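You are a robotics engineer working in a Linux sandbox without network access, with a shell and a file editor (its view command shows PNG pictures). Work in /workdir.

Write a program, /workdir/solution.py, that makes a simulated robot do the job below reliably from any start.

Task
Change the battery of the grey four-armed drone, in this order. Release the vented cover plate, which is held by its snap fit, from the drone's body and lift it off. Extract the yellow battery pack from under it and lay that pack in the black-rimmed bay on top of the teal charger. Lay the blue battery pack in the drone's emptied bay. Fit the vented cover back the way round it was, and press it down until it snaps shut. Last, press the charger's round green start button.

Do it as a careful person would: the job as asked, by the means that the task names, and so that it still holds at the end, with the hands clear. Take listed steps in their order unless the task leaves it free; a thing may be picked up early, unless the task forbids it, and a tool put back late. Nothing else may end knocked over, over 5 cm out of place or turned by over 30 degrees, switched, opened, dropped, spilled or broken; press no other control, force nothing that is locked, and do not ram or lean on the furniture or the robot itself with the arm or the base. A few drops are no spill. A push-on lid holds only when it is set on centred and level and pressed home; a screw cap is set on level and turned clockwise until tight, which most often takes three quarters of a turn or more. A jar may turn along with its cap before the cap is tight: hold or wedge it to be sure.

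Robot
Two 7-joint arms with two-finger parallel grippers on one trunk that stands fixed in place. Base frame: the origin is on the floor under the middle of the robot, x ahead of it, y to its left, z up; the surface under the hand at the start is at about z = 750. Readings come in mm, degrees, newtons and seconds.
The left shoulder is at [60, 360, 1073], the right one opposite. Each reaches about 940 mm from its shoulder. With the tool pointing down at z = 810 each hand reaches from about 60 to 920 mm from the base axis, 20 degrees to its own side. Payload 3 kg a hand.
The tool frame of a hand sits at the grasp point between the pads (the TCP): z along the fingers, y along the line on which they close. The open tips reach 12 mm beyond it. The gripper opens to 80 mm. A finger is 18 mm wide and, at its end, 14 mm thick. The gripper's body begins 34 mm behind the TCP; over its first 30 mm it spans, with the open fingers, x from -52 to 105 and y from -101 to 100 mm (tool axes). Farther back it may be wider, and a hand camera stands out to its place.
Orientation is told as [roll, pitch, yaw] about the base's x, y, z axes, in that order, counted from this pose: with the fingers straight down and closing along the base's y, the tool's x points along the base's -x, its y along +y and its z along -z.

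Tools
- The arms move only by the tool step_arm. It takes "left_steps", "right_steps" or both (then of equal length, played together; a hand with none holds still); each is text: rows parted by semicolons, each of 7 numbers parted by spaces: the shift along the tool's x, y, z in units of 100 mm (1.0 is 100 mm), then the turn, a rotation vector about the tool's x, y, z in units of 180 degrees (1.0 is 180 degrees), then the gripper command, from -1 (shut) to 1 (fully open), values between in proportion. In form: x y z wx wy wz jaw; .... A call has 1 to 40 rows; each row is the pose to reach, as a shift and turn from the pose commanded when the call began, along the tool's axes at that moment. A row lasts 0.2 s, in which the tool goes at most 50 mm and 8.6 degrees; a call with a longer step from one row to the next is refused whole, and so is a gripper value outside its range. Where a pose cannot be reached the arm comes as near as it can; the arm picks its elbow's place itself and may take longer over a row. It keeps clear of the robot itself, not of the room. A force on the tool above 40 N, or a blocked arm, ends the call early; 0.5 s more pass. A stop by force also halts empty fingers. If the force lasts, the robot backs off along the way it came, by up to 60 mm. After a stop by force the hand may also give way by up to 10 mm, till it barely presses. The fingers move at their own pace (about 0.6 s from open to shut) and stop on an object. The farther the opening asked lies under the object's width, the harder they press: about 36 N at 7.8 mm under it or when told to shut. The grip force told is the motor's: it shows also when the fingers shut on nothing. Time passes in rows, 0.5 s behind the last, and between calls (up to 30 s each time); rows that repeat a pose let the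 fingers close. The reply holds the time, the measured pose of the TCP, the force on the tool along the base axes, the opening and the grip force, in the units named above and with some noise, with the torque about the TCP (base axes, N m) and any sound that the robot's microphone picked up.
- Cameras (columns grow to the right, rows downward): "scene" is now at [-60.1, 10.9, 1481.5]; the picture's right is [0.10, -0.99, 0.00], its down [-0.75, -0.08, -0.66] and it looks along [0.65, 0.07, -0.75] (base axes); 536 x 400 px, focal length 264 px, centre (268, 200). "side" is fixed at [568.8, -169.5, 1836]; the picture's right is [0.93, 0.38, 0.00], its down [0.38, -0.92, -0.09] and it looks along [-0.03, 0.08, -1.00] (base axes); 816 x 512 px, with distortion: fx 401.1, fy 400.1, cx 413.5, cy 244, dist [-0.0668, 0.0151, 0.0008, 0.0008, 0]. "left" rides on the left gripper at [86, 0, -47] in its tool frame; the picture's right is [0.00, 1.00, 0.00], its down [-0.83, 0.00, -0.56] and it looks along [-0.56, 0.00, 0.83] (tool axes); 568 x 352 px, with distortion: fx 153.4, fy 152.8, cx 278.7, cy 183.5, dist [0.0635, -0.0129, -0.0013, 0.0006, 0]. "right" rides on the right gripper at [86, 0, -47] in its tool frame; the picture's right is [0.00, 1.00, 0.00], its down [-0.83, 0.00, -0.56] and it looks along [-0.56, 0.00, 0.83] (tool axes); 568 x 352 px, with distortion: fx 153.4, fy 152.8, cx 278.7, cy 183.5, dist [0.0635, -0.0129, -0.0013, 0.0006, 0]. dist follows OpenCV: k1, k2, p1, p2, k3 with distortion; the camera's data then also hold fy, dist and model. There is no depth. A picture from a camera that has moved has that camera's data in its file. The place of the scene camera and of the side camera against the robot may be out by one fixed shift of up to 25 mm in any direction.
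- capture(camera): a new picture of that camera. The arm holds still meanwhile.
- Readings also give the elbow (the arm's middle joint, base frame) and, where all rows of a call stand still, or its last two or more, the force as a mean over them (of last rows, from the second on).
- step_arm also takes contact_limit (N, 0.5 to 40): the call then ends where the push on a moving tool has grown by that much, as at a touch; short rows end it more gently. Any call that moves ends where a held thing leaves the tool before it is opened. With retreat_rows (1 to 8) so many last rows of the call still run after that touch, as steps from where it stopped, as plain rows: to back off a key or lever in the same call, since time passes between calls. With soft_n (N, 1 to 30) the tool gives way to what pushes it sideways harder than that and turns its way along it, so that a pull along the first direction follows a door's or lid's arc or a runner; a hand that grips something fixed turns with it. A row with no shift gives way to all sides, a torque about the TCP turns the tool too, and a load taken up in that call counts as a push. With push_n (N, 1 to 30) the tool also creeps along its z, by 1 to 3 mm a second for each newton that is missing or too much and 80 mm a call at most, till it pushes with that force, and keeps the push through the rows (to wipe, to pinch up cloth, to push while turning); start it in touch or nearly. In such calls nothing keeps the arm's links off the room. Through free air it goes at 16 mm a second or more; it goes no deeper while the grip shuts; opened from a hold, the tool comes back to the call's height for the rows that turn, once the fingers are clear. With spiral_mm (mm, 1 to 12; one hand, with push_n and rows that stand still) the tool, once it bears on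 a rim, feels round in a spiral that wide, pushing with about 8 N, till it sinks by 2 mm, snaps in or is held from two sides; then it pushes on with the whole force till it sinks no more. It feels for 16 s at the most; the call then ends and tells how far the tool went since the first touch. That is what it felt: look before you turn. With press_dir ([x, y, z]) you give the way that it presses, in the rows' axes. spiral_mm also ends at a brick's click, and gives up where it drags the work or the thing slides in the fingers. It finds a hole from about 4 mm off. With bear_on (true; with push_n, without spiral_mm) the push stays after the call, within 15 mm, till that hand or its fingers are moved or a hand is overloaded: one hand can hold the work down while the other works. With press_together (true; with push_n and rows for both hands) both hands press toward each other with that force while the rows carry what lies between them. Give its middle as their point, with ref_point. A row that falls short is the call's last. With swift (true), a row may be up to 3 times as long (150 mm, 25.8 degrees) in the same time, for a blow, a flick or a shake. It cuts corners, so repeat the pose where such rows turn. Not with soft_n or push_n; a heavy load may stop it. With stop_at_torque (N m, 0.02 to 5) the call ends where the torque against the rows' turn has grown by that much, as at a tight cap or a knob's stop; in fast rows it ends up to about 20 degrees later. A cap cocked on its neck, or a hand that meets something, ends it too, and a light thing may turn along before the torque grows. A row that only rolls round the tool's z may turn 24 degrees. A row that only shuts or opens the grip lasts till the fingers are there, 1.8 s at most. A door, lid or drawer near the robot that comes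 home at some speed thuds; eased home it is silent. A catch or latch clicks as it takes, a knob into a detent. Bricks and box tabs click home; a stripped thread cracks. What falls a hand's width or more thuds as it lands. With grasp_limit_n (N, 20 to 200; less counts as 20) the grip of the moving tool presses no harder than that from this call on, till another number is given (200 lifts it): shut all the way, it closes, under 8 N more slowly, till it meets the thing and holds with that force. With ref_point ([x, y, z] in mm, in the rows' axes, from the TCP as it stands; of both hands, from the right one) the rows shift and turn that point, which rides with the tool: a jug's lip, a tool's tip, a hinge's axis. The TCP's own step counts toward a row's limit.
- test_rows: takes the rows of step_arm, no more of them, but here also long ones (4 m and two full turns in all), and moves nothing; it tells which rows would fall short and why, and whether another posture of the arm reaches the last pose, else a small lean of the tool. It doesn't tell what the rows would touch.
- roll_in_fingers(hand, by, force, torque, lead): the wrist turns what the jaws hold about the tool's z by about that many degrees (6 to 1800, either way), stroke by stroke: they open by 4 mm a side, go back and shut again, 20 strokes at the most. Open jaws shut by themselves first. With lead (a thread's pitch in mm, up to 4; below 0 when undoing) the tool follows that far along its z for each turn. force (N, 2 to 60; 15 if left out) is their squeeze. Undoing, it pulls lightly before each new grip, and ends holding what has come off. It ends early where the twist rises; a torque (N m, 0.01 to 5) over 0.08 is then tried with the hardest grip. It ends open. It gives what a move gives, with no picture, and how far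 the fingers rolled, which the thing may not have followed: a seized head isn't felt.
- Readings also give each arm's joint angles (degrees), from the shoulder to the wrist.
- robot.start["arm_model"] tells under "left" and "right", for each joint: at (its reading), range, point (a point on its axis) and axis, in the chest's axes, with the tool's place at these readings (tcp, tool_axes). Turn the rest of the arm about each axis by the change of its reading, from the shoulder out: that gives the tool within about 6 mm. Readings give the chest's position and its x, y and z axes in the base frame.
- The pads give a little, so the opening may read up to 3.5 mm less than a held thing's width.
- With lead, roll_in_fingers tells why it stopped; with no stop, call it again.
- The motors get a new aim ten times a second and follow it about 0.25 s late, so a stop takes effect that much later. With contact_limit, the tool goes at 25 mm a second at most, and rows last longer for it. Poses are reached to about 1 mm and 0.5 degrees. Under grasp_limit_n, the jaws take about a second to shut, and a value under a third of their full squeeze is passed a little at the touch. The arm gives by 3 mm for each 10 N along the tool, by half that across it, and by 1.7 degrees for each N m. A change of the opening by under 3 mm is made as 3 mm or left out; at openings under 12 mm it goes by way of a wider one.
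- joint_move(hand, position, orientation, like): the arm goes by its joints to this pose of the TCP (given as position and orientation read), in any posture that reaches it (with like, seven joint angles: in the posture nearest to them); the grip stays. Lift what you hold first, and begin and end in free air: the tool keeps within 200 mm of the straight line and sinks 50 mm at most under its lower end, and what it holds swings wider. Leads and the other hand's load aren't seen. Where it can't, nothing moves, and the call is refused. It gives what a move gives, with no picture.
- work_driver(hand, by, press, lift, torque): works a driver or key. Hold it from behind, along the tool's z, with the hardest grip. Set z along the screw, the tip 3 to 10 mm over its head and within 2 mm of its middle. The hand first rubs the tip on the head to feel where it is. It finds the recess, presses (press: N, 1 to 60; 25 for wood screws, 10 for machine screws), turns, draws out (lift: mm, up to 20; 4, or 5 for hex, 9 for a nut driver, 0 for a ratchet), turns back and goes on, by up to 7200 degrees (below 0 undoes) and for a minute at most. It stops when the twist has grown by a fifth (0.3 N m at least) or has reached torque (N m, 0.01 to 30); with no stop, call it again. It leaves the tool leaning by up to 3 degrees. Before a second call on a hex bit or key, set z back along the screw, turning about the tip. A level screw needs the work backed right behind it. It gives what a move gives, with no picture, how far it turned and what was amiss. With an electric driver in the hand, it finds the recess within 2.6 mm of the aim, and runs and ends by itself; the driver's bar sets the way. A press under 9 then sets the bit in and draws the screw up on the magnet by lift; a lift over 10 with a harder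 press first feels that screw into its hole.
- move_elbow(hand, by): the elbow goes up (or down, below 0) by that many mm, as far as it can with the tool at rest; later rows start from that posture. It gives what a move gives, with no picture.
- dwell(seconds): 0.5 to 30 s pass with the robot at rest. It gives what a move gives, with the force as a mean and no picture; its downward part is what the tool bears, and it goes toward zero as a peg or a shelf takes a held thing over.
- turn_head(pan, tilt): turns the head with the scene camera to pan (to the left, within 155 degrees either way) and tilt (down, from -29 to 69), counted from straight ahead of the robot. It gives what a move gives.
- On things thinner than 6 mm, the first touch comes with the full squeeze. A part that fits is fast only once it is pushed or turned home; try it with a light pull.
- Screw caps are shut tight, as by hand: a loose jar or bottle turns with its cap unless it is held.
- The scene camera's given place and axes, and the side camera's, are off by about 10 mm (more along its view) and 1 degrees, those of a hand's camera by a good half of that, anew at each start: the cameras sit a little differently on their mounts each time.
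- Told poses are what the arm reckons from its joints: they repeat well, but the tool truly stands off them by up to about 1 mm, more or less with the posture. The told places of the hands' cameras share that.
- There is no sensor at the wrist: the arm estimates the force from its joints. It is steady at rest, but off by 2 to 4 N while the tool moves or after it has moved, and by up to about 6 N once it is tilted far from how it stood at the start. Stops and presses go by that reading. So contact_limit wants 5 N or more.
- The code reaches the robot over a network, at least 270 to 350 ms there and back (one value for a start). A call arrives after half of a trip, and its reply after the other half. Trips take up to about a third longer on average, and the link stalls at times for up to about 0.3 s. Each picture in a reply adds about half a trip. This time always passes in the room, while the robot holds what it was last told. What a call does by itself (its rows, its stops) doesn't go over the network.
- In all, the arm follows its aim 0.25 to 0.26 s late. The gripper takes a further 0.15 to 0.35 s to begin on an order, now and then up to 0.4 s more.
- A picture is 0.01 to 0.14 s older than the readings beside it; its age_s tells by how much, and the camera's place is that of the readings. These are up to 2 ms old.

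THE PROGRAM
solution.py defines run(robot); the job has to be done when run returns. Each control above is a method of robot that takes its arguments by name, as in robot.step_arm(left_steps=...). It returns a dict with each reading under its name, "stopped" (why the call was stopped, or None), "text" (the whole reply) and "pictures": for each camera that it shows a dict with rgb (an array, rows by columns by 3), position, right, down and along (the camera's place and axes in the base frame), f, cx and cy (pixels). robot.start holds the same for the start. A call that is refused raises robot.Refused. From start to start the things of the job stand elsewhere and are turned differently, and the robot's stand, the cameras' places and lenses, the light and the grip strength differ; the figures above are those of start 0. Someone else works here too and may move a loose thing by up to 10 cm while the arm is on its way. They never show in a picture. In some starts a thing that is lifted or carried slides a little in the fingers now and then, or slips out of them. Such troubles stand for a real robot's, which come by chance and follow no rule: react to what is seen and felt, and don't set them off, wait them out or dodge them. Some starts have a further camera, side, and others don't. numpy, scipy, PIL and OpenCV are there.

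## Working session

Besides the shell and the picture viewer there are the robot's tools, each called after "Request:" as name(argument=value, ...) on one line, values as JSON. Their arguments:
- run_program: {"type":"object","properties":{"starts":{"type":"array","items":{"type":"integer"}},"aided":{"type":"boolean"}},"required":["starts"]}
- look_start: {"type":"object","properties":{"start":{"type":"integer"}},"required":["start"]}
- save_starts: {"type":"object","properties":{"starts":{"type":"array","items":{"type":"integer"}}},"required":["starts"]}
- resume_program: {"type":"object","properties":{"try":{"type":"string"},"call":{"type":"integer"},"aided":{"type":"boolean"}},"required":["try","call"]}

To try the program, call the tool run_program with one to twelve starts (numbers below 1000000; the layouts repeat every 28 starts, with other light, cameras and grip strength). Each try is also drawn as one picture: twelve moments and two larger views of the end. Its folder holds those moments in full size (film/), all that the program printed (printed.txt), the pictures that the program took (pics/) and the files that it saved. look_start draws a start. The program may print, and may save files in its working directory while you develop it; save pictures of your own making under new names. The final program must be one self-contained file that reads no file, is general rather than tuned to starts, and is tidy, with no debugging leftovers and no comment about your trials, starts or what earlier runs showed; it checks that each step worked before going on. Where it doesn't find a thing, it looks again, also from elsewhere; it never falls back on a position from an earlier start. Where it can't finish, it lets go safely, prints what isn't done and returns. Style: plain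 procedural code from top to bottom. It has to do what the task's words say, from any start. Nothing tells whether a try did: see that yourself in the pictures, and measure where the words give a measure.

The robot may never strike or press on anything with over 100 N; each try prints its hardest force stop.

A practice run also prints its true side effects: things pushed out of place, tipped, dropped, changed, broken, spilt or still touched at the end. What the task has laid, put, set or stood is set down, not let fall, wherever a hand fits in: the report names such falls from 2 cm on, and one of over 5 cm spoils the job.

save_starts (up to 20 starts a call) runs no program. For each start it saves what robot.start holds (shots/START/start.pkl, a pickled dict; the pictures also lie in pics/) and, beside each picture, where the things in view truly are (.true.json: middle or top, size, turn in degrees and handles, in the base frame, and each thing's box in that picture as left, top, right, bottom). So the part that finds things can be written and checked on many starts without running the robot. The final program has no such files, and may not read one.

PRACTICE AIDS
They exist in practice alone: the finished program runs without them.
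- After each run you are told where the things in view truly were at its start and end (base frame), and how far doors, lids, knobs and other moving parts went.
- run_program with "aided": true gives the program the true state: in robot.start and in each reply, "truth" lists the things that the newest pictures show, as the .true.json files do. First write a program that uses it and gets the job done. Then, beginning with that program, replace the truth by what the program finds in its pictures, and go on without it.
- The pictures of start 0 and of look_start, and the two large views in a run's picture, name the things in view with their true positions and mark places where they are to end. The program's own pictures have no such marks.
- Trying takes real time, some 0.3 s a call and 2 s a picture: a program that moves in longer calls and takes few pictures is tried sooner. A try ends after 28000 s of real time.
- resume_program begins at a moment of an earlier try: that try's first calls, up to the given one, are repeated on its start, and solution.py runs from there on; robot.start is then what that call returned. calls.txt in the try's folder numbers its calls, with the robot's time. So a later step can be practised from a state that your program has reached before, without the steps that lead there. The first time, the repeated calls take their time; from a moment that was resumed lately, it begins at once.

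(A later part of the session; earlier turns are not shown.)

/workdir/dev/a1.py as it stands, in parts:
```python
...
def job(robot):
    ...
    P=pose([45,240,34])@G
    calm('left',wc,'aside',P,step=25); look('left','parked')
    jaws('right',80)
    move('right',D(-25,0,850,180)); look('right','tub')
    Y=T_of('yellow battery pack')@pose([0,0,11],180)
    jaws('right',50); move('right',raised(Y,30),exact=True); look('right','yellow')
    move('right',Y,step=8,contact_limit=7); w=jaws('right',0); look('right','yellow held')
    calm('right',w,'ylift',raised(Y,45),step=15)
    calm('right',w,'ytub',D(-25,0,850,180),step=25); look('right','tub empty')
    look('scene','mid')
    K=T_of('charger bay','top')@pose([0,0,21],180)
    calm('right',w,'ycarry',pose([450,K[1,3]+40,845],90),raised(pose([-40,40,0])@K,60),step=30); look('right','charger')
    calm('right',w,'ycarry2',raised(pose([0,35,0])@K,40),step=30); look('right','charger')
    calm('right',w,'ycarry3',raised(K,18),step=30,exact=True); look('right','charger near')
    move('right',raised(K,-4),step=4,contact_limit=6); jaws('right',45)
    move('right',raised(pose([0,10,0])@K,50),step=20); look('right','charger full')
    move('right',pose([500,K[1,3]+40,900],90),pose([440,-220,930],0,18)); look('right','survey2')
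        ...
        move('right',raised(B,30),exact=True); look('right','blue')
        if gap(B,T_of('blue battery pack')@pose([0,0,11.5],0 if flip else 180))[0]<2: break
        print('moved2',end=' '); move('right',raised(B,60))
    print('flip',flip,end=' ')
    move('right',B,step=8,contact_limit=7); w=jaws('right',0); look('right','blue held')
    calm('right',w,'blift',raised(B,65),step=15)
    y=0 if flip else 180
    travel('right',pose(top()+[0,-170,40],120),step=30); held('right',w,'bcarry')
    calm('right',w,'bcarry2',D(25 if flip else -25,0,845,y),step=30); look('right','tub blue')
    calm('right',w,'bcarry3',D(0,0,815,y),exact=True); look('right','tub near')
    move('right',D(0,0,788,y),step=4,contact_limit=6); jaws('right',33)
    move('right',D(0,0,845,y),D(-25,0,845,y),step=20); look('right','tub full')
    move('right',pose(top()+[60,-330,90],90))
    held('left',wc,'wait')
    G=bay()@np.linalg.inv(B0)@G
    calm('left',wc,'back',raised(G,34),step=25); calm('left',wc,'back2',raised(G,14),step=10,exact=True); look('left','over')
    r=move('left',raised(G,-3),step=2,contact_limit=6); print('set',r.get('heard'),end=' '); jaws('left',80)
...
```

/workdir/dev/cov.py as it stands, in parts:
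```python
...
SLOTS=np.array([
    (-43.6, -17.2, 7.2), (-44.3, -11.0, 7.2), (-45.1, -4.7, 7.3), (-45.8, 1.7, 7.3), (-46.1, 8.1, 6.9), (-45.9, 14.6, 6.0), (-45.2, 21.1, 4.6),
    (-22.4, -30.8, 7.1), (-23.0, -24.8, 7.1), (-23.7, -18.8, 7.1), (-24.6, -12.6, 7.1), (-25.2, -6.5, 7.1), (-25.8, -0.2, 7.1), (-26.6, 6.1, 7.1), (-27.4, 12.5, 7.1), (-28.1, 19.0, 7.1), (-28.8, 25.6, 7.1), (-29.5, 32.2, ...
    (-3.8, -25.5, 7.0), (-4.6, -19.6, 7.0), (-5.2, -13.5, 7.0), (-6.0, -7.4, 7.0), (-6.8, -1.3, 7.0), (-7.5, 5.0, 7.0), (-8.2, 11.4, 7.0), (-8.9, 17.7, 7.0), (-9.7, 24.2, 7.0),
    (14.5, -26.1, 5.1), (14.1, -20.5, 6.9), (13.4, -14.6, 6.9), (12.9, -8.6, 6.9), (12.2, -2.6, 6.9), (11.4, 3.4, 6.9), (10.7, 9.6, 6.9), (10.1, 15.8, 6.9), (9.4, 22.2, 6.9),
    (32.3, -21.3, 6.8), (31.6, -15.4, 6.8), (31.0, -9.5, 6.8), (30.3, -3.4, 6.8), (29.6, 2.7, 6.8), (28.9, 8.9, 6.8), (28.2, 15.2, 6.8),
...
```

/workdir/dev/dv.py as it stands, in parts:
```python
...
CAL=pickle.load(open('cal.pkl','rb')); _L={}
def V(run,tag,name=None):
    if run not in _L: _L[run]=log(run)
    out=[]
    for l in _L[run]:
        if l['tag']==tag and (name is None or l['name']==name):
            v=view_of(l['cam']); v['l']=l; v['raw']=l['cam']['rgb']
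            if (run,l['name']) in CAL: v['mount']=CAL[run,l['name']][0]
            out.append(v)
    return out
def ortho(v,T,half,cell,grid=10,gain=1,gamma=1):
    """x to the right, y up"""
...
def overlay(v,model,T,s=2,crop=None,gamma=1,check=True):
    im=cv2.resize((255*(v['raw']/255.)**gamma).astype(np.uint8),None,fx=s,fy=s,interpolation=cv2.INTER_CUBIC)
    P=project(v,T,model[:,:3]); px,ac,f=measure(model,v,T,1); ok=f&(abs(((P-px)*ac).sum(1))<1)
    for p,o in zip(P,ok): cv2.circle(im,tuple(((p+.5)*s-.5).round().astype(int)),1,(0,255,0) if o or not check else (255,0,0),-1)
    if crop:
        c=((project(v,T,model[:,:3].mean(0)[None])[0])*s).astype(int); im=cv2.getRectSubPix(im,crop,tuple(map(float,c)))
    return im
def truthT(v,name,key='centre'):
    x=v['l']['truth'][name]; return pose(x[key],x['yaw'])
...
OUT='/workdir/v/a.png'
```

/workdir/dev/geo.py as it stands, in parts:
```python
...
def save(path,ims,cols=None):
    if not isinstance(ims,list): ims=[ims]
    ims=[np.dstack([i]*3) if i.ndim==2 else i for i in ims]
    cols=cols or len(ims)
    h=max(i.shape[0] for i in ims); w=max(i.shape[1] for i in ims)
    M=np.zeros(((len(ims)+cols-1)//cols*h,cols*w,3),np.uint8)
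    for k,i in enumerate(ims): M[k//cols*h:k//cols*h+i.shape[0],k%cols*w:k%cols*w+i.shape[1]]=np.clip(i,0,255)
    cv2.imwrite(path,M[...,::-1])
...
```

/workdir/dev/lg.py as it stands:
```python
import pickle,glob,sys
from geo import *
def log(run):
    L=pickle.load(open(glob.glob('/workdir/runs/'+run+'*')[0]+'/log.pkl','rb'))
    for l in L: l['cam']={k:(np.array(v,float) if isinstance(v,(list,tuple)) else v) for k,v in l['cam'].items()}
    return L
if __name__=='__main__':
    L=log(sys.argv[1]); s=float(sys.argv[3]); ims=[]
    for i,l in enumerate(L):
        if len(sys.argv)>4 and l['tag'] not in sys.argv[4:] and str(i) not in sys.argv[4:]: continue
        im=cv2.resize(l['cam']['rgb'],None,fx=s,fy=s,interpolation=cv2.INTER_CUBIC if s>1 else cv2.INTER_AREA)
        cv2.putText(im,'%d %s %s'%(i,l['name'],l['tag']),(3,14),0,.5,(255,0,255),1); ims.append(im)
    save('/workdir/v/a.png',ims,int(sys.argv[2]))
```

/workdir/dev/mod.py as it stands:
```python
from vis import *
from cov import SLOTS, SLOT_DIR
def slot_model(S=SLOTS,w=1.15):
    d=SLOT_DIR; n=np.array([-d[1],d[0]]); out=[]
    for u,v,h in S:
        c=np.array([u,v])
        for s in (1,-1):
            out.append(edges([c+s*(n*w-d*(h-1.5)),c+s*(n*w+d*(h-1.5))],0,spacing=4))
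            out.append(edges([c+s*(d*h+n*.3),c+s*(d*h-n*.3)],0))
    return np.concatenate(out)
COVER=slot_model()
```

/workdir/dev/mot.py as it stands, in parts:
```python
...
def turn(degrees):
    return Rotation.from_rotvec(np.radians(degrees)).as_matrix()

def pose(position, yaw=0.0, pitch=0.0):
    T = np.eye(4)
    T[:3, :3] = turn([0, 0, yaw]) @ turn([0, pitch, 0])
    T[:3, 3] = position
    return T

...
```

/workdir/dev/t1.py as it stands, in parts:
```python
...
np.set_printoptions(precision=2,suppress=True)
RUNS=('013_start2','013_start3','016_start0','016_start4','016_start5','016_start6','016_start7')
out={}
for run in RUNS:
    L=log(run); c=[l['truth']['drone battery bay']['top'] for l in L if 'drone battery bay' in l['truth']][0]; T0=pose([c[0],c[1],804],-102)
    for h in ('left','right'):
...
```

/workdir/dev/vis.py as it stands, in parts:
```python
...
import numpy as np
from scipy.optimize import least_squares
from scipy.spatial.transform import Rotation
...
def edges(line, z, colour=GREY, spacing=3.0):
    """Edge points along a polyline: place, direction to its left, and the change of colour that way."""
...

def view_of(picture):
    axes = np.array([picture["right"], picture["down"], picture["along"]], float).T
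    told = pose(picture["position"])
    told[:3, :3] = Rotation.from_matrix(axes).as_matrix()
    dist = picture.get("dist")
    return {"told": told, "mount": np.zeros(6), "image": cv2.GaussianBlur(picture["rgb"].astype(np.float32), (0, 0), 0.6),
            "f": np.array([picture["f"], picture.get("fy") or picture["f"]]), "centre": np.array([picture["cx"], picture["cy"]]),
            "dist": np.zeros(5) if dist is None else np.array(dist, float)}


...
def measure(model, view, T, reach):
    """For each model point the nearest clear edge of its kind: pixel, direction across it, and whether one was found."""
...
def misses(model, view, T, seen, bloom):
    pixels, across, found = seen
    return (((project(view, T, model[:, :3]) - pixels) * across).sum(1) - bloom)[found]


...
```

View /workdir/v/b.png

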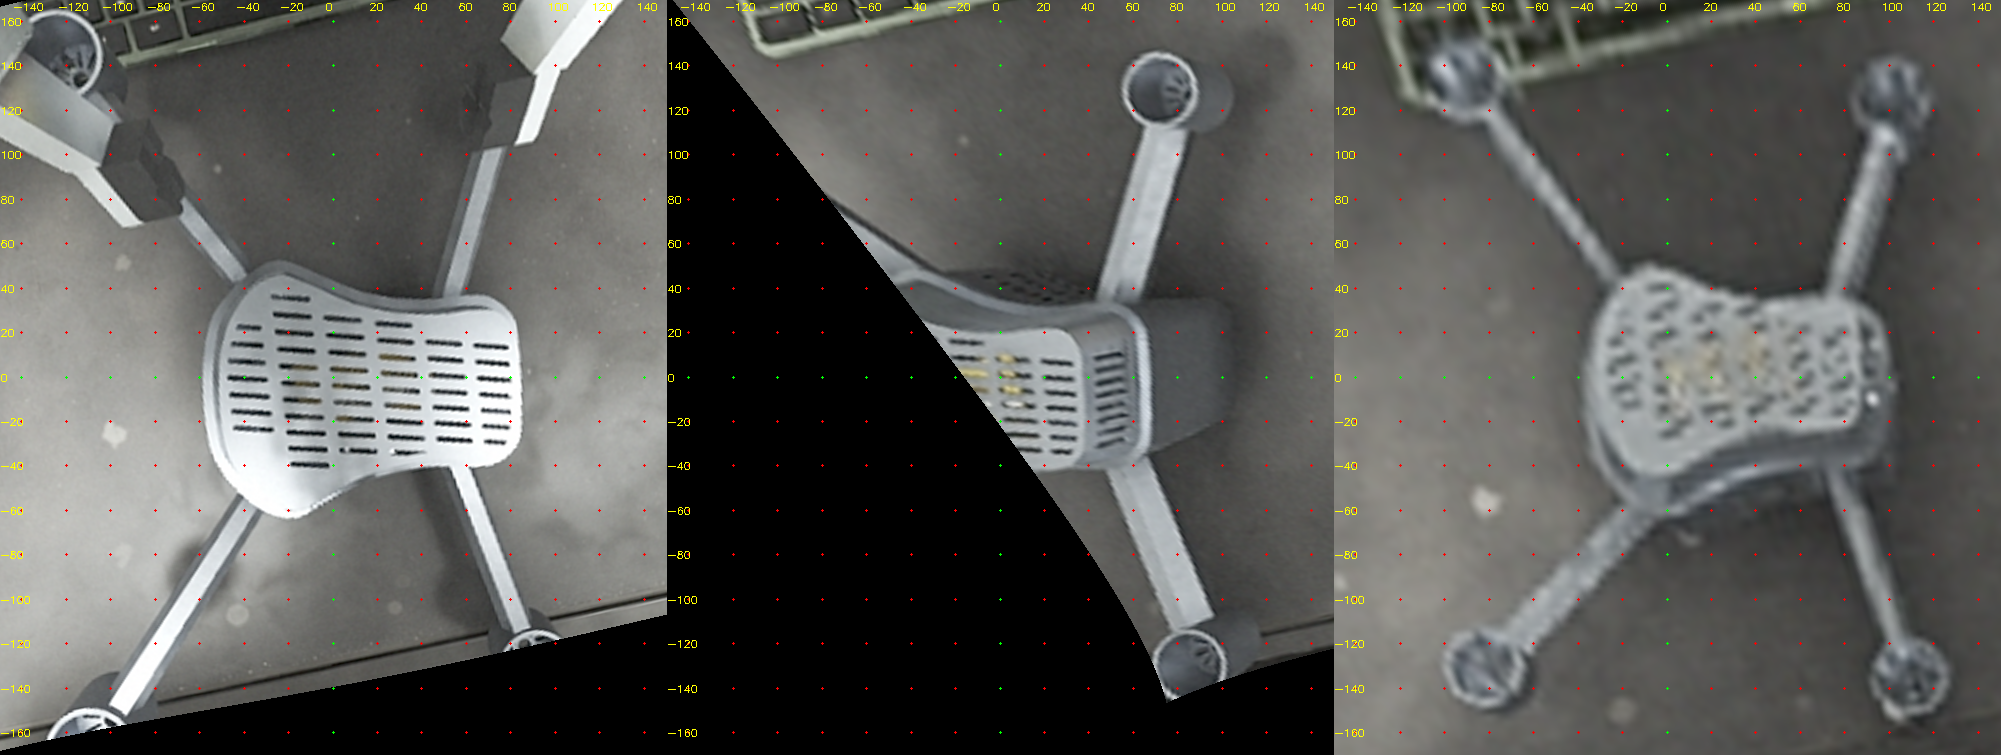

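View /workdir/v/a.png

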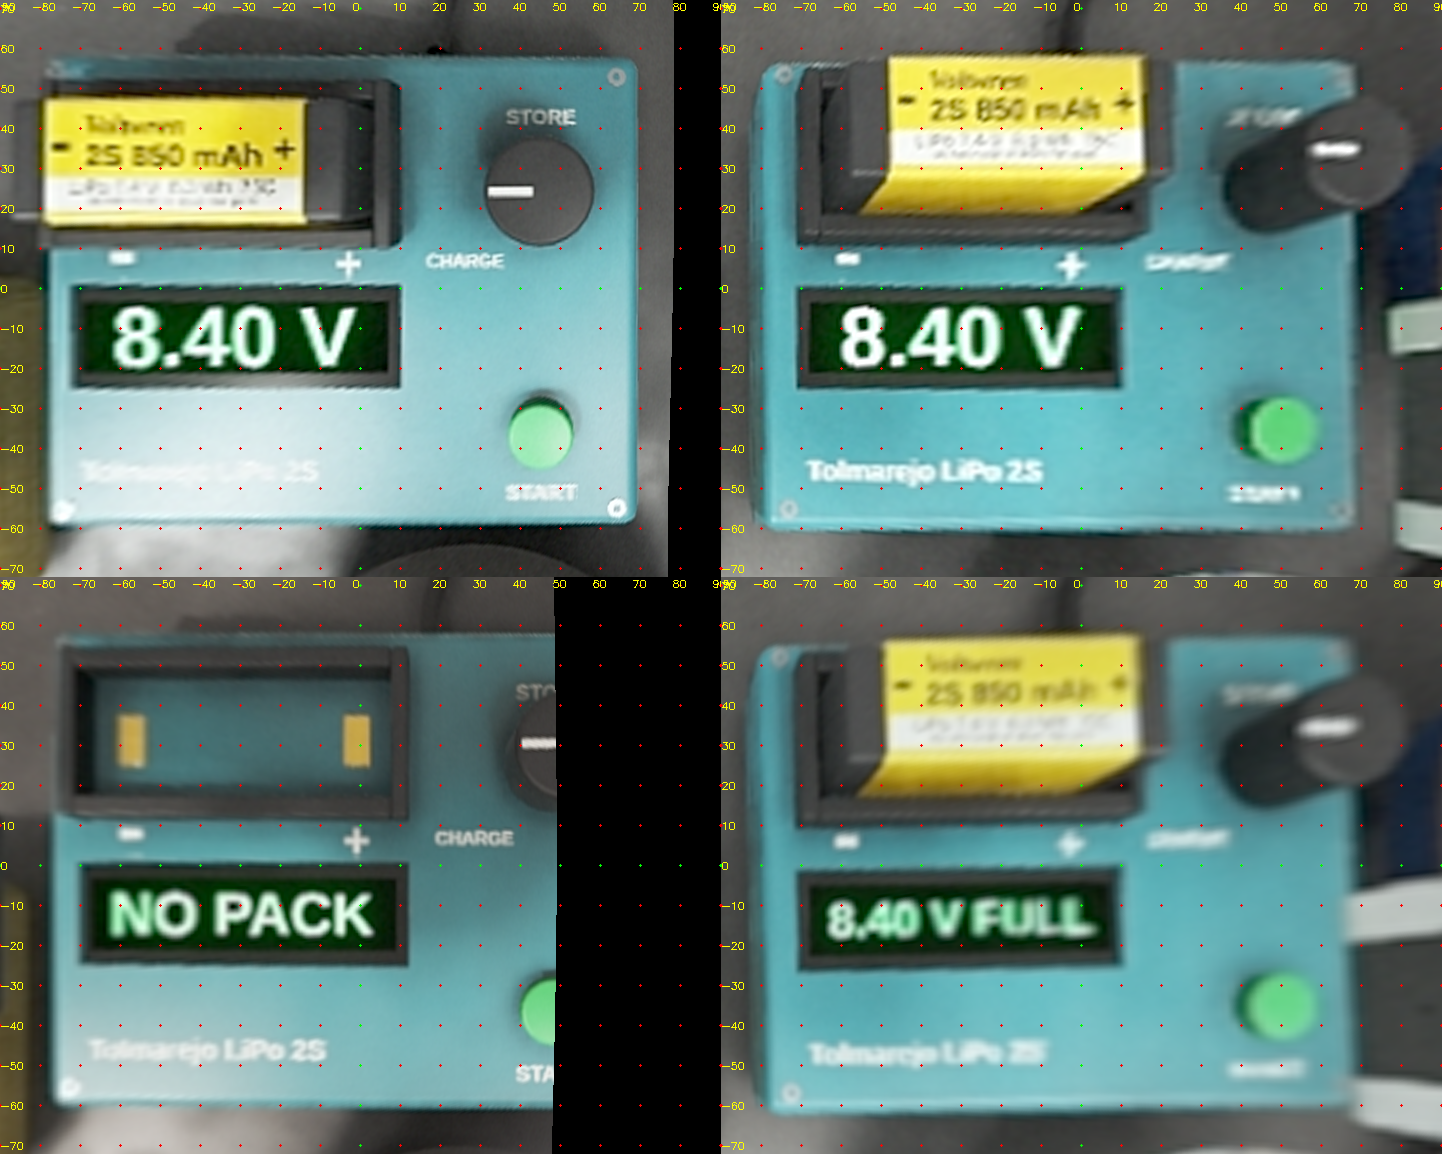

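```bash
cd /workdir/dev; cat > t2.py <<'E'
from dv import *
ims=[]
for run in ('016_start6','016_start0','016_start4','013_start2'):
  for tag,k,n in (('tub',0,'yellow'),('yellow held',0,'yellow'),('blue',0,'blue'),('blue held',0,'blue'),('tub full',0,'blue')):
    try:
        v=V(run,tag)[k]; T=truthT(v,n+' battery pack')
        ims.append(ortho(v,T@pose([0,0,10]),(48,26),.25,gamma=.8))
    except Exception as e: ims.append(np.zeros((5,5,3)))
save(OUT,ims,5)
E
python3 t2.py
```

```text
(no output)
```

View /workdir/v/a.png

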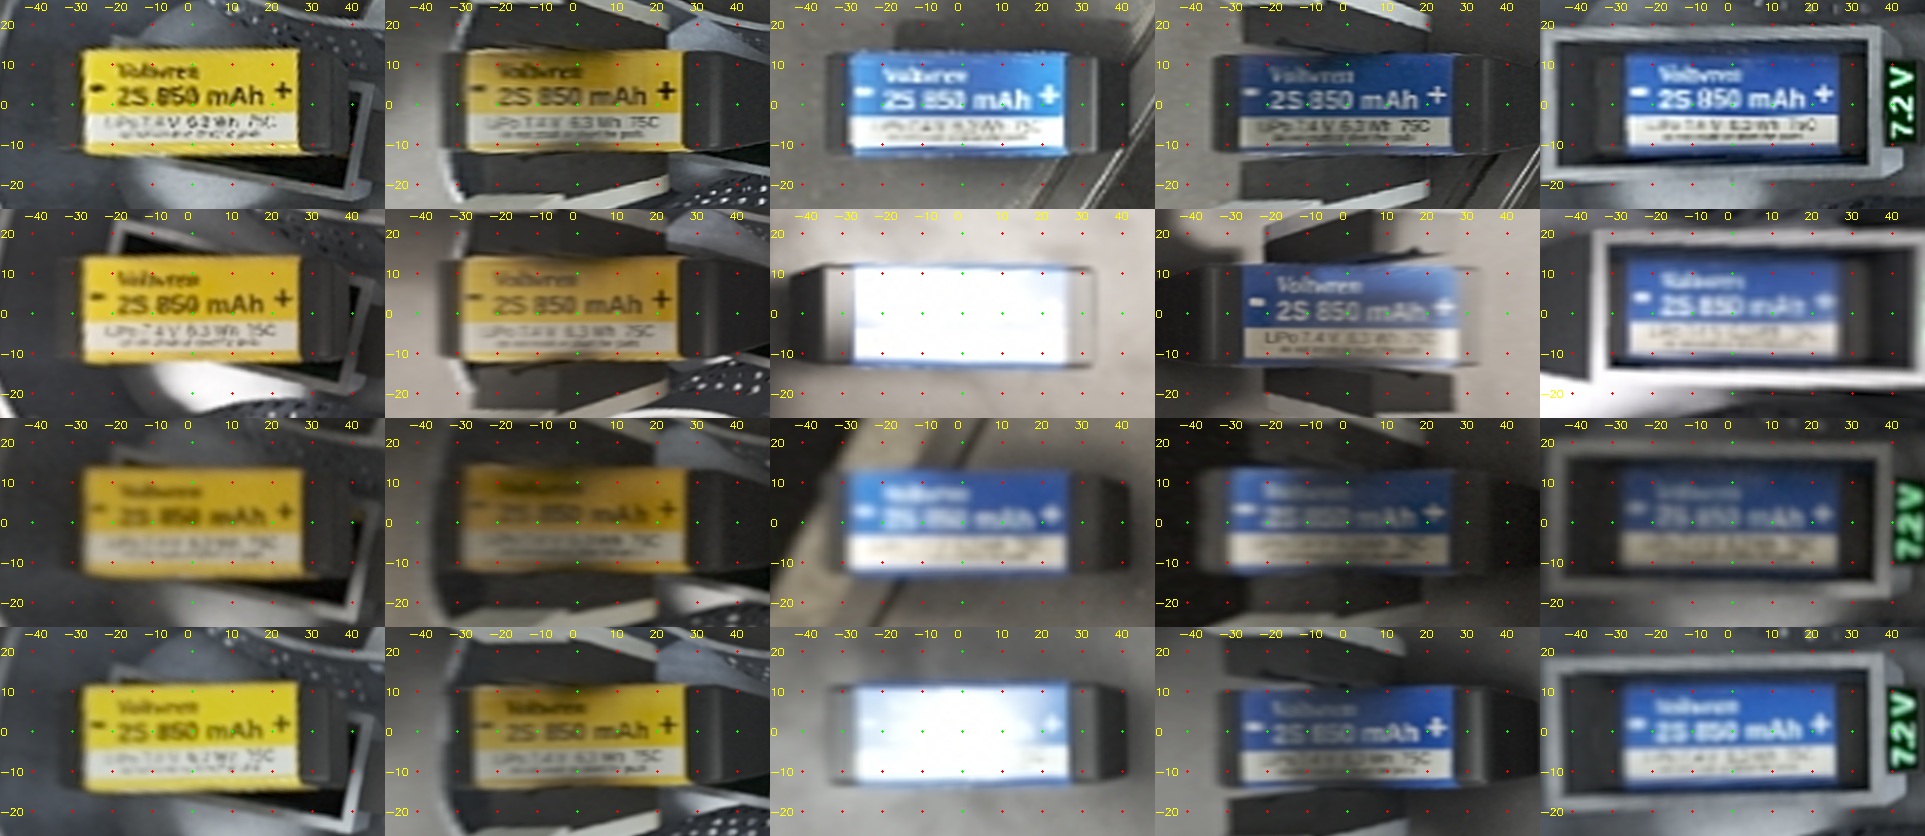

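```bash
cd /workdir/dev; python3 - <<'E'
import re
s=open('vis.py').read()
s=s.replace('''def view_of(picture):''','''def box(x0, x1, y0, y1):
    return [(x0, y0), (x1, y0), (x1, y1), (x0, y1), (x0, y0)]


def ring(x, y, radius):
    angles = np.radians(np.arange(0, 361, 5))
    return np.c_[x + radius * np.cos(angles), y + radius * np.sin(angles)]


def loop(points, inset=0.0):
    """A smooth closed line through the points, moved to its left by inset."""
    points = np.array(points + points[:1], float)
    run = np.r_[0, np.cumsum(np.linalg.norm(np.diff(points, axis=0), axis=1))]
    curve, at = CubicSpline(run, points, bc_type="periodic"), np.linspace(0, run[-1], 400)
    along = curve(at, 1) / np.linalg.norm(curve(at, 1), axis=1)[:, None]
    return curve(at) + inset * along[:, ::-1] * [-1, 1]


def view_of(picture):''').replace('from scipy.optimize','from scipy.interpolate import CubicSpline\nfrom scipy.optimize')
open('vis.py','w').write(s)
E
cat > ba.py <<'E'
from dv import *
from cov import SLOTS
import scipy.sparse as sp, time
RIM0=np.array([(62.5,0),(61,22),(57,30),(47,34),(22,32.5),(0,35),(-18,42),(-36,48),(-47,44),(-62,28),(-68,0),(-63,-32),(-48,-49),(-32,-55.5),(-15,-47.5),(3,-37.5),(25,-33.5),(50,-33),(60,-28),(63,-18)],float)
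CUP0=np.array([(63,128,-20.5),(74.5,-126,-20.5),(-111,118,6),(-100,-132.5,6)])
d=np.roll(RIM0,-1,0)-np.roll(RIM0,1,0); NRM=d[:,::-1]*[1,-1]/np.linalg.norm(d,axis=1)[:,None]
def fixed(line,z,n):
    line=np.array(line,float); L=np.linalg.norm(np.diff(line,axis=0),axis=1).sum(); return edges(line,z,spacing=L/n)
def parts(p):
    rim=[tuple(x) for x in RIM0+NRM*p[:20,None]]; zr=-17+p[20]; w=1.2+p[21]
    R=np.concatenate([fixed(loop(rim,-w),zr,100),fixed(loop(rim,w)[::-1],zr,100)])
    zp=-24+p[22]
    P=np.concatenate([fixed(box(-37,37,-15,15)[::-1],zp,60),fixed(box(-40-p[23],40+p[23],-18-p[23],18+p[23]),zp,60)])
    C=np.concatenate([fixed(l,c[2],20) for c in CUP0+p[24:36].reshape(4,3) for l in (ring(c[0],c[1],16.5+p[36]),ring(c[0],c[1],14.5+p[37])[::-1])])
    S=COVER.copy(); M=turn([0,0,p[40]]); S[:,:3]=(S[:,:3]*[1+p[41]/100,1+p[42]/100,1])@M.T+[p[38],p[39],0]
    return dict(tub=np.concatenate([R,P,C]),cov=np.concatenate([S,C]))
NP=43
if __name__=='__main__':
    RUNS=('013_start2','013_start3','016_start0','016_start4','016_start5','016_start6','016_start7')
    obs=[]; keys={}; x0=[np.zeros(NP)]; n=NP; prior=[np.r_[np.ones(20)*2,.5,.3,1,.5,np.ones(12)*3,.5,.5,2,2,1,1,1]]
    def slot(key,init,sig):
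        global n
        if key not in keys: keys[key]=np.arange(n,n+len(init)); n+=len(init); x0.append(np.array(init,float)); prior.append(np.array(sig,float))
        return keys[key]
    for run in RUNS:
        for tag in ('cal','tub','yellow','tub empty','tub blue','tub full'):
            for v in V(run,tag):
                h=v['l']['name']
                if (run,h)==('016_start7','right'): continue
                t=[w['l']['truth']['drone battery bay'] for w in V(run,tag) if 'drone battery bay' in w['l']['truth']][0]; T0=pose([*t['top'][:2],804],t['yaw'])
                exact=tag=='cal'
                obs.append(dict(v=v,T0=T0,kind='cov' if tag=='cal' else 'tub',run=run,tag=tag,m0=v['mount'].copy(),
                   mi=slot((run,h,'m'),v['mount'],[8,8,15,.6,.6,.6]),ti=slot((run,h,exact,tag in('tub blue','tub full')),np.zeros(4),[.7,.7,.7,.15] if exact else [.8,.8,.7,.35]),
                   vi=slot((run,tag,len(obs)),np.zeros(7),[.2,.2,.2,.04,.04,.04,1])))
    x=np.concatenate(x0); prior=np.concatenate(prior)
    def get(o,x):
        t=x[o['ti']]; T=o['T0']@pose(t[:3],t[3]); return {**o['v'],'mount':x[o['mi']]+x[o['vi'][:6]]},T
    for it,reach in enumerate((2.5,2,1.5,1,1)):
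        t=time.time(); M=parts(x[:NP])
        for o in obs:
            v,T=get(o,x); m=M[o['kind']]
            if it==0 and o['kind']=='cov': T=CAL[o['run'],o['v']['l']['name']][1]
            o['seen']=measure(m,v,T,reach)
        def res(o,x,M):
            v,T=get(o,x); return misses(M[o['kind']],v,T,o['seen'],x[o['vi'][6]])
        for gn in range(3):
            Ms=[parts(x[:NP]+1e-3*np.eye(NP)[i]) for i in range(NP)]; M=parts(x[:NP])
            H=np.diag(1/prior**2); g=x/prior**2; allr=[]
            for o in obs:
                r=res(o,x,M); idx=np.r_[np.arange(NP),o['mi'],o['ti'],o['vi']]; J=[]
                for i in idx:
                    if i<NP: J.append(res(o,x,Ms[i]))
                    else: y=x.copy(); y[i]+=1e-3; J.append(res(o,y,M))
                J=(np.array(J).T-r[:,None])/1e-3; w=1/(1+(r/(.2+.2*reach))**2)/.7**2
                H[np.ix_(idx,idx)]+=J.T@(J*w[:,None]); g[idx]+=J.T@(w*r); allr.append(r)
            x=x-np.linalg.solve(H,g)
        print(it,np.median(abs(np.concatenate(allr))),time.time()-t)
    p=x[:NP]; print('rim',[tuple(map(float,q)) for q in (RIM0+NRM*p[:20,None]).round(1)],'z',-17+p[20],'w',1.2+p[21],'pocket',-24+p[22],p[23]); print(CUP0+p[24:36].reshape(4,3),16.5+p[36],14.5+p[37]); print('slots',p[38:])
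    for k,i in keys.items():
        if len(i) in(4,6): print(k,x[i])
    pickle.dump((p,{k[:2]:x[i] for k,i in keys.items() if k[2]=='m'}),open('ba.pkl','wb'))
    M=parts(p); ims=[]
    for o in [o for o in obs if o['run']=='016_start6']:
        v,T=get(o,x); ims.append(overlay(v,M[o['kind']],T,s=1.1,gamma=.7))
    save(OUT,ims[1::2]+ims[8:9]+ims[-1:],3)
E
python3 ba.py
```

```text
Traceback (most recent call last):
  File "/workdir/dev/ba.py", line 30, in <module>
    t=[w['l']['truth']['drone battery bay'] for w in V(run,tag) if 'drone battery bay' in w['l']['truth']][0]; T0=pose([*t['top'][:2],804],t['yaw'])
      ~~~~~~~~~~~~~~~~~~~~~~~~~~~~~~~~~~~~~~~~~~~~~~~~~~~~~~~~~~~~~~~~~~~~~~~~~~~~~~~~~~~~~~~~~~~~~~~~~~~~^^^
IndexError: list index out of range
```

View /workdir/v/a.png

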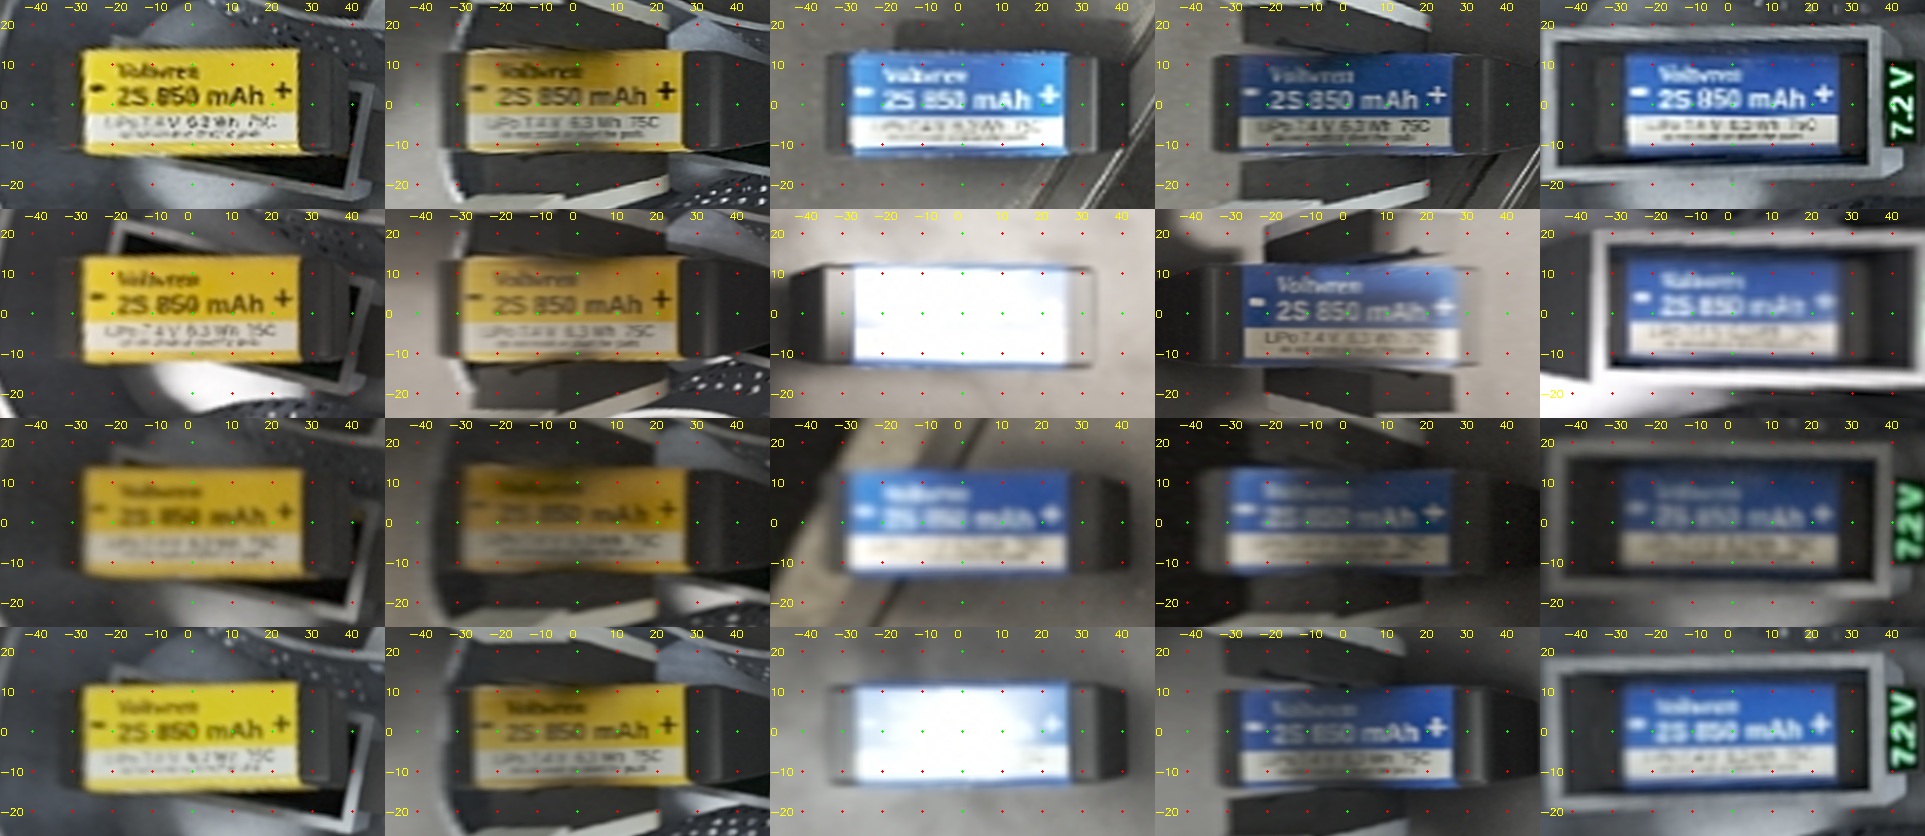

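```bash
cd /workdir/dev; python3 - <<'E'
s=open('dv.py').read()
s=s.replace("    if run not in _L: _L[run]=log(run)\n","""    if run not in _L:
        _L[run]=log(run); t={}
        for l in _L[run]: t={**t,**l['truth']}; l['now']=l['truth']; l['truth']=t
""")
open('dv.py','w').write(s)
s=open('ba.py').read()
s=s.replace("t=[w['l']['truth']['drone battery bay'] for w in V(run,tag) if 'drone battery bay' in w['l']['truth']][0];","t=v['l']['truth']['drone battery bay'];")
open('ba.py','w').write(s)
E
python3 ba.py
```

```text
0 0.1802802215655634 3.13576340675354
1 0.1628091099539176 3.853455066680908
2 0.15994029998486287 3.2153515815734863
3 0.15742337299449266 3.27756929397583
4 0.15673378228604698 3.302298069000244
rim [(63.0, 0.0), (61.0, 22.0), (57.1, 30.1), (47.0, 33.6), (22.0, 31.9), (0.0, 35.1), (-18.1, 41.6), (-36.0, 47.9), (-46.5, 43.4), (-60.7, 27.4), (-65.2, -0.0), (-60.6, -31.0), (-47.2, -47.9), (-32.0, -54.9), (-14.9, -47.6), (3.4, -38.6), (25.0, -33.5), (50.0, -32.7), (60.3, -28.3), (63.4, -18.0)] z -17.058915426057318 w 0.9354009602992055 pocket -23.664540296981553 -0.3027074053574394
[[  63.74  128.52  -19.83]
 [  76.04 -125.57  -19.94]
 [-110.74  118.07    6.8 ]
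 [ -98.82 -132.12    6.42]] 16.202311592381065 14.441781195369463
slots [1.31 0.73 0.15 0.48 0.  ]
('013_start2', 'right', 'm') [ 3.13 -0.72 -6.67  0.29 -0.27 -0.59]
('013_start2', 'right', True, False) [-0.58 -0.8   0.02 -0.12]
('013_start2', 'left', 'm') [ 2.44  2.14  2.57  0.03  0.12 -0.7 ]
('013_start2', 'left', True, False) [-0.12  0.16  0.01 -0.08]
('013_start2', 'right', False, False) [-0.38 -0.32 -0.09  0.08]
('013_start2', 'right', False, True) [-0.24 -0.73  0.07  0.16]
('013_start3', 'right', 'm') [-7.1  -1.48  2.81 -0.32 -0.08 -0.01]
('013_start3', 'right', True, False) [-0.69  0.64  0.03 -0.22]
('013_start3', 'left', 'm') [-1.53  1.08  3.72 -0.84  0.33 -0.56]
('013_start3', 'left', True, False) [ 0.38 -0.42  0.38 -0.07]
('013_start3', 'right', False, False) [-0.71  1.17 -0.03  0.63]
('013_start3', 'right', False, True) [-1.38  1.49  0.32  0.2 ]
('016_start0', 'right', 'm') [-2.85 -3.84  4.94  0.68 -0.08 -0.21]
('016_start0', 'right', True, False) [ 0.31  0.45  0.34 -0.16]
('016_start0', 'left', 'm') [ 2.61  4.71 14.08  0.36  0.14  0.37]
('016_start0', 'left', True, False) [-1.3  -0.81  0.2  -0.08]
('016_start0', 'right', False, False) [ 0.42  0.57  0.38 -0.1 ]
('016_start0', 'right', False, True) [0.02 0.31 0.05 0.  ]
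('016_start4', 'right', 'm') [  5.5    0.13 -12.53   0.23  -0.01  -0.7 ]
('016_start4', 'right', True, False) [ 0.17 -0.13  0.16 -0.1 ]
('016_start4', 'left', 'm') [ 5.32  5.77 -1.88 -0.92 -0.08  0.04]
('016_start4', 'left', True, False) [-0.71 -0.57  0.04 -0.04]
('016_start4', 'right', False, False) [ 0.87 -0.02  0.2   0.33]
('016_start4', 'right', False, True) [0.55 0.06 0.32 0.13]
('016_start5', 'right', 'm') [-0.7   4.49 -3.85 -0.28 -0.17 -0.3 ]
('016_start5', 'right', True, False) [-1.28 -0.96  0.19 -0.14]
('016_start5', 'left', 'm') [ 6.67 -1.06  0.91  0.22  0.3  -0.44]
('016_start5', 'left', True, False) [ 0.42 -0.21  0.15 -0.12]
('016_start5', 'right', False, False) [-0.91 -0.59  0.12  0.4 ]
('016_start5', 'right', False, True) [-0.85 -0.87  0.11  0.43]
('016_start6', 'right', 'm') [ 2.92 -3.88 -0.21  0.37 -0.25  0.19]
('016_start6', 'right', True, False) [-0.98 -0.04  0.   -0.13]
('016_start6', 'left', 'm') [ 0.57  3.6  14.49  0.02 -0.02 -0.29]
('016_start6', 'left', True, False) [ 0.03 -0.61  0.37 -0.05]
('016_start6', 'right', False, False) [-0.48  0.77  0.08  0.51]
('016_start6', 'right', False, True) [-0.26  0.86 -0.29  0.56]
('016_start7', 'left', 'm') [-4.36 -4.71 18.56 -0.   -0.01  0.47]
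('016_start7', 'left', True, False) [-0.26 -0.    0.15 -0.03]
```

```bash
cd /workdir; for r in 004 005 006 007 008 009 010 011; do echo == $r; head -c 900 runs/${r}_*/printed.txt; done; ls runs/012_start1; tail -30 runs/012_start1/calls.txt | cut -c1-150
```

```text
== 004
 left t 3.5 [408.2, 144.5, 859.4] [0.0, 0.2, -102.2] F [1.2, -0.1, -1.3] T [-0.14, 0.09, 0.11] open 79.9 0.0 stop None {}
[140.0, -190.0]
      drone frame [415.0, 187.0, 780.0] -90.0 0 [750.0, 811.0]
      vented cover [419.0, 170.0, 796.0] -90.0 0 [787.0, 804.0]
      yellow battery pack [415.0, 169.0, 790.0] -90.0 0 [780.0, 800.0]
      blue battery pack [359.0, -134.0, 760.0] 113.0 0 [750.0, 770.0]
 left t 5.7 [408.0, 145.0, 815.2] [0.0, 0.2, -102.0] F [-1.2, -2.4, -0.7] T [0.09, -0.1, 0.06] open 79.9 0.0 stop None {}
      drone frame [415.0, 187.0, 780.0] -90.0 0 [750.0, 811.0]
      vented cover [419.0, 170.0, 796.0] -90.0 0 [787.0, 804.0]
      yellow battery pack [415.0, 169.0, 790.0] -90.0 0 [780.0, 800.0]
      blue battery pack [359.0, -134.0, 760.0] 113.0 0 [750.0, 770.0]
 left t 8.0 [408.3, 145.1, 802.4] [0.0, 0.2, -102.0] F [-2.2, -2.5, 0.5] T [0.14, -0.15, 0.11] open 79.9== 005
 left t 3.5 [408.9, 152.4, 860.1] [0.0, 0.2, -104.1] F [1.1, 0.1, -1.1] T [-0.15, 0.14, 0.07] open 79.9 0.0 stop None {}
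      drone frame [415.0, 187.0, 780.0] -90.0 0 [750.0, 811.0]
      vented cover [419.0, 170.0, 796.0] -90.0 0 [787.0, 804.0]
      yellow battery pack [415.0, 169.0, 790.0] -90.0 0 [780.0, 800.0]
      blue battery pack [359.0, -134.0, 760.0] 113.0 0 [750.0, 770.0]
 right t 6.8 [255.8, -28.1, 949.7] [0.0, -17.8, 5.9] F [0.2, 2.1, -0.3] T [-0.25, 0.35, -0.11] open 79.9 0.1 stop None {}
[100.0, -300.0]
 right t 8.9 [255.9, 122.2, 840.5] [-0.2, -18.1, 5.9] F [1.8, 1.6, -0.5] T [-0.19, 0.29, -0.09] open 60.0 0.1 stop None {}
      drone frame [415.0, 187.0, 780.0] -90.0 0 [750.0, 811.0]
      vented cover [419.0, 170.0, 796.0] -90.0 0 [787.0, 804.0]
      yellow battery pack [415.0, 169.0, 790.0] -90.0 0 [780.0, 800.0]
      blue battery pack [359.0, -134.0, 760.0] 113.0== 006
 left t 41.7 [409.8, 153.4, 859.3] [0.0, 0.0, -103.9] F [-0.4, -1.2, -2.2] T [0.08, -0.08, 0.01] open 71.5 0.0 stop None {}
 right t 42.5 [275.9, 122.7, 778.1] [0.0, -17.7, 6.0] F [0.8, 1.2, -0.1] T [-0.07, 0.16, -0.13] open 37.9 3.7 stop stopped in row 1 (left hand): the held thing left the tool; the commanded pose is now the measured one {}
     TXT stopped in row 1 (left hand): the held thing left the tool; the commanded pose is now the measured one
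      drone frame [417.0, 185.0, 780.0] -91.0 0 [750.0, 811.0]
      vented cover [421.0, 177.0, 795.0] -93.0 0 [787.0, 803.0]
      yellow battery pack [419.0, 167.0, 790.0] -92.0 0 [780.0, 800.0]
      blue battery pack [359.0, -134.0, 760.0] 113.0 0 [750.0, 770.0]
 right t 44.0 [276.3, 122.6, 803.0] [0.0, -17.7, 6.0] F [-0.1, 2.0, 0.2] T [-0.17, 0.2, -0.03] open 60.2 0.0 stop None {}
 left t 46.3 [399.9, 420.4, 900.8] [0.1, -0.2, -104.0== 007
 right t 42.5 [275.8, 122.5, 778.1] [0.1, -18.1, 6.0] F [1.3, 1.2, -0.8] T [-0.18, 0.26, -0.04] open 60.2 0.1 stop None [-72.9, -35.0, 145.7, 134.7, 9.5, 9.8, 63.6]
      drone frame [417.0, 185.0, 780.0] -91.0 0 [750.0, 811.0]
      vented cover [420.0, 172.0, 821.0] -93.0 2 [810.0, 832.0]
      yellow battery pack [416.0, 168.0, 790.0] -91.0 0 [780.0, 800.0]
      blue battery pack [359.0, -134.0, 760.0] 113.0 0 [750.0, 770.0]
 right t 44.0 [275.5, 122.6, 783.2] [0.1, -18.1, 6.0] F [0.2, 1.9, -0.1] T [-0.16, 0.1, 0.0] open 60.2 0.1 stop None [-72.3, -34.3, 145.0, 134.9, 9.3, 10.3, 63.6]
     TXT right hand out of reach, approached as far as the arm can: row 1 (row 1: the arm would meet the other arm; short by 35.0 mm and 0.0 degrees)
 right t 45.7 [250.7, -0.1, 849.8] [0.3, -18.0, 6.0] F [2.1, 1.5, -2.0] T [0.03, 0.27, -0.09] open 60.2 0.1 stop None [-33.7, -16.2, 103.6, 160.4, -3.5, 7== 008
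 right t 1.3 [434.9, -251.1, 979.2] [-0.2, 0.1, 0.0] F [-0.3, 0.6, 1.8] T [-0.13, -0.08, 0.04] open 79.9 0.1 stop None [5.3, -19.9, 11.3, 154.3, 5.2, 45.4, 12.4]
 left t 3.0 [413.9, 169.0, 879.8] [0.0, -0.1, 0.0] F [1.2, -0.6, 0.0] T [0.11, 0.05, 0.43] open 79.9 0.0 stop None [18.2, -2.8, 10.4, 156.0, 1.0, 26.6, 27.7]
 left t 5.1 [453.4, 160.7, 835.2] [0.3, 30.0, 0.1] F [-0.7, -1.1, 0.0] T [0.23, -0.12, -0.04] open 79.9 0.1 stop None [14.6, 20.5, 8.3, 128.1, 9.5, 59.8, 16.3]
 left t 9.5 [410.5, 149.4, 830.2] [0.1, 0.2, -102.1] F [1.0, -1.8, -1.6] T [0.26, 0.15, 0.0] open 79.9 0.0 stop None [9.2, 7.8, 20.0, 154.4, -9.1, 18.4, -64.4]
 left t 13.2 [416.6, 178.6, 830.0] [0.0, -0.1, 170.0] F [1.8, -0.6, -1.5] T [0.16, 0.14, -0.02] open 79.9 0.0 stop None [-7.3, 7.7, 31.4, 155.7, -12.9, 18.3, -153.8]
 left t 17.0 [446.1, 315.6, 900.3] [-0.1, -0.2, -101.7] F [0.4, -2.9, -1.2] T [0.18, -0.14, 0.== 009
 right t 40.1 [540.2, 71.7, 836.0] [0.1, -13.9, 143.1] F [1.0, 0.0, 1.3] T [-0.07, 0.05, -0.03] open 55.9 0.0 stop None [-5.7, 53.0, 51.8, 100.5, -34.1, 51.1, -85.3]
      drone frame [415.0, 187.0, 780.0] -90.0 0 [750.0, 811.0]
      vented cover [419.0, 171.0, 796.0] -90.0 0 [787.0, 804.0]
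      yellow battery pack [415.0, 169.0, 790.0] -90.0 0 [780.0, 800.0]
      blue battery pack [413.0, -232.0, 760.0] -125.0 0 [750.0, 770.0]
 left t 41.8 [407.1, 142.5, 805.7] [-0.1, -0.1, -100.5] F [0.5, -1.5, -0.2] T [0.15, -0.12, 0.04] open 79.9 0.1 stop None [-1.2, 14.4, 28.0, 152.6, -24.5, 16.1, -50.8]
 left t 43.5 [407.0, 142.6, 796.9] [-0.1, -0.1, -100.5] F [1.9, -1.0, -0.1] T [0.18, 0.23, -0.06] open 79.9 0.1 stop None [0.5, 16.0, 25.8, 152.1, -27.1, 15.1, -48.8]
 left t 45.5 [407.4, 142.2, 797.4] [-0.1, 0.0, -100.5] F [1.7, -1.6, -1.1] T [0.24, 0.09, -0.04] open 69.6 19.7 stop None [0.7, 16== 010
 left t 82.6 [460.8, 394.5, 830.7] [0.0, -0.1, -100.5] F [1.1, -1.8, 0.1] T [0.17, 0.04, 0.15] open 69.4 19.5 stop None [-30.9, 7.2, 23.9, 155.4, -9.2, 18.2, -98.8]
 right t 84.3 [413.3, 170.4, 830.0] [-0.2, -0.2, 91.3] F [-0.2, 0.0, -0.2] T [-0.06, -0.16, -0.08] open 49.9 0.0 stop None [19.1, 43.6, 40.5, 105.4, -38.9, 45.5, -11.1]
      drone frame [413.0, 187.0, 780.0] -89.0 0 [750.0, 811.0]
      vented cover [472.0, 423.0, 829.0] -90.0 1 [820.0, 839.0]
      yellow battery pack [413.0, 170.0, 790.0] -89.0 0 [780.0, 800.0]
      blue battery pack [413.0, -232.0, 760.0] -125.0 0 [750.0, 770.0]
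 right t 87.0 [413.3, 170.6, 800.5] [-0.2, -0.2, 91.2] F [-0.4, -0.2, 1.8] T [-0.11, 0.07, -0.03] open 49.9 0.1 stop None [20.9, 46.6, 38.1, 104.5, -40.8, 43.3, -10.0]
      drone frame [413.0, 187.0, 780.0] -89.0 0 [750.0, 811.0]
      vented cover [472.0, 423.0, 829.0] -90.0 1 [820.0, 839.0]
  == 011
 right t 108.5 [862.8, -342.4, 800.8] [-0.1, -0.1, 91.2] F [-0.5, 1.2, 2.3] T [-0.11, -0.1, -0.02] open 44.4 0.0 stop None [-8.5, 79.2, 29.2, 33.5, -30.2, 71.4, -83.3]
 right t 109.9 [862.4, -344.2, 849.9] [-0.2, -0.2, 91.2] F [0.2, 0.1, 0.6] T [-0.09, 0.08, -0.12] open 44.4 0.0 stop None [-10.4, 72.4, 29.8, 39.4, -29.6, 72.9, -82.4]
 right t 111.6 [829.9, -320.1, 880.3] [-0.3, 0.0, 91.2] F [1.2, -0.2, 0.0] T [-0.06, 0.24, -0.25] open 79.4 0.1 stop None [-15.9, 58.5, 31.8, 62.9, -29.6, 65.7, -76.2]
 right t 114.7 [519.7, -290.4, 880.1] [-0.3, -0.1, 91.3] F [-0.6, -0.6, 0.3] T [-0.03, -0.14, -0.12] open 79.4 0.1 stop None [-43.1, 9.2, 50.0, 144.2, -13.9, 30.3, -72.7]
 right t 116.8 [413.2, -232.8, 859.4] [0.1, -0.1, 54.9] F [1.1, 0.5, 1.8] T [-0.03, -0.07, -0.08] open 79.4 0.1 stop None [-34.3, -4.4, 56.4, 160.6, 10.2, 22.1, -42.4]
 right t 119.0 [412.7, -232.8, 810.3] [0.1, -0.1, 55.1] Fcalls.txt
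film
film.png
log.pkl
pics
printed.txt
solution.py
109 156.0 s step_arm
110 156.3 s capture
111 158.5 s step_arm
112 158.8 s capture
113 161.1 s step_arm
114 161.4 s capture
115 163.6 s step_arm
116 163.9 s capture
117 166.2 s step_arm
118 166.5 s capture
119 168.7 s step_arm
120 169.1 s capture
121 171.3 s step_arm
122 171.6 s capture
123 172.8 s step_arm
124 175.1 s step_arm
125 175.4 s capture
126 177.2 s step_arm
127 179.1 s step_arm
128 181.5 s step_arm
129 181.8 s capture
130 183.2 s step_arm
131 183.6 s capture
132 187.2 s step_arm
133 187.6 s capture
134 189.0 s step_arm
135 189.3 s capture
136 190.9 s step_arm
137 191.3 s capture
138 194.1 s step_arm
```

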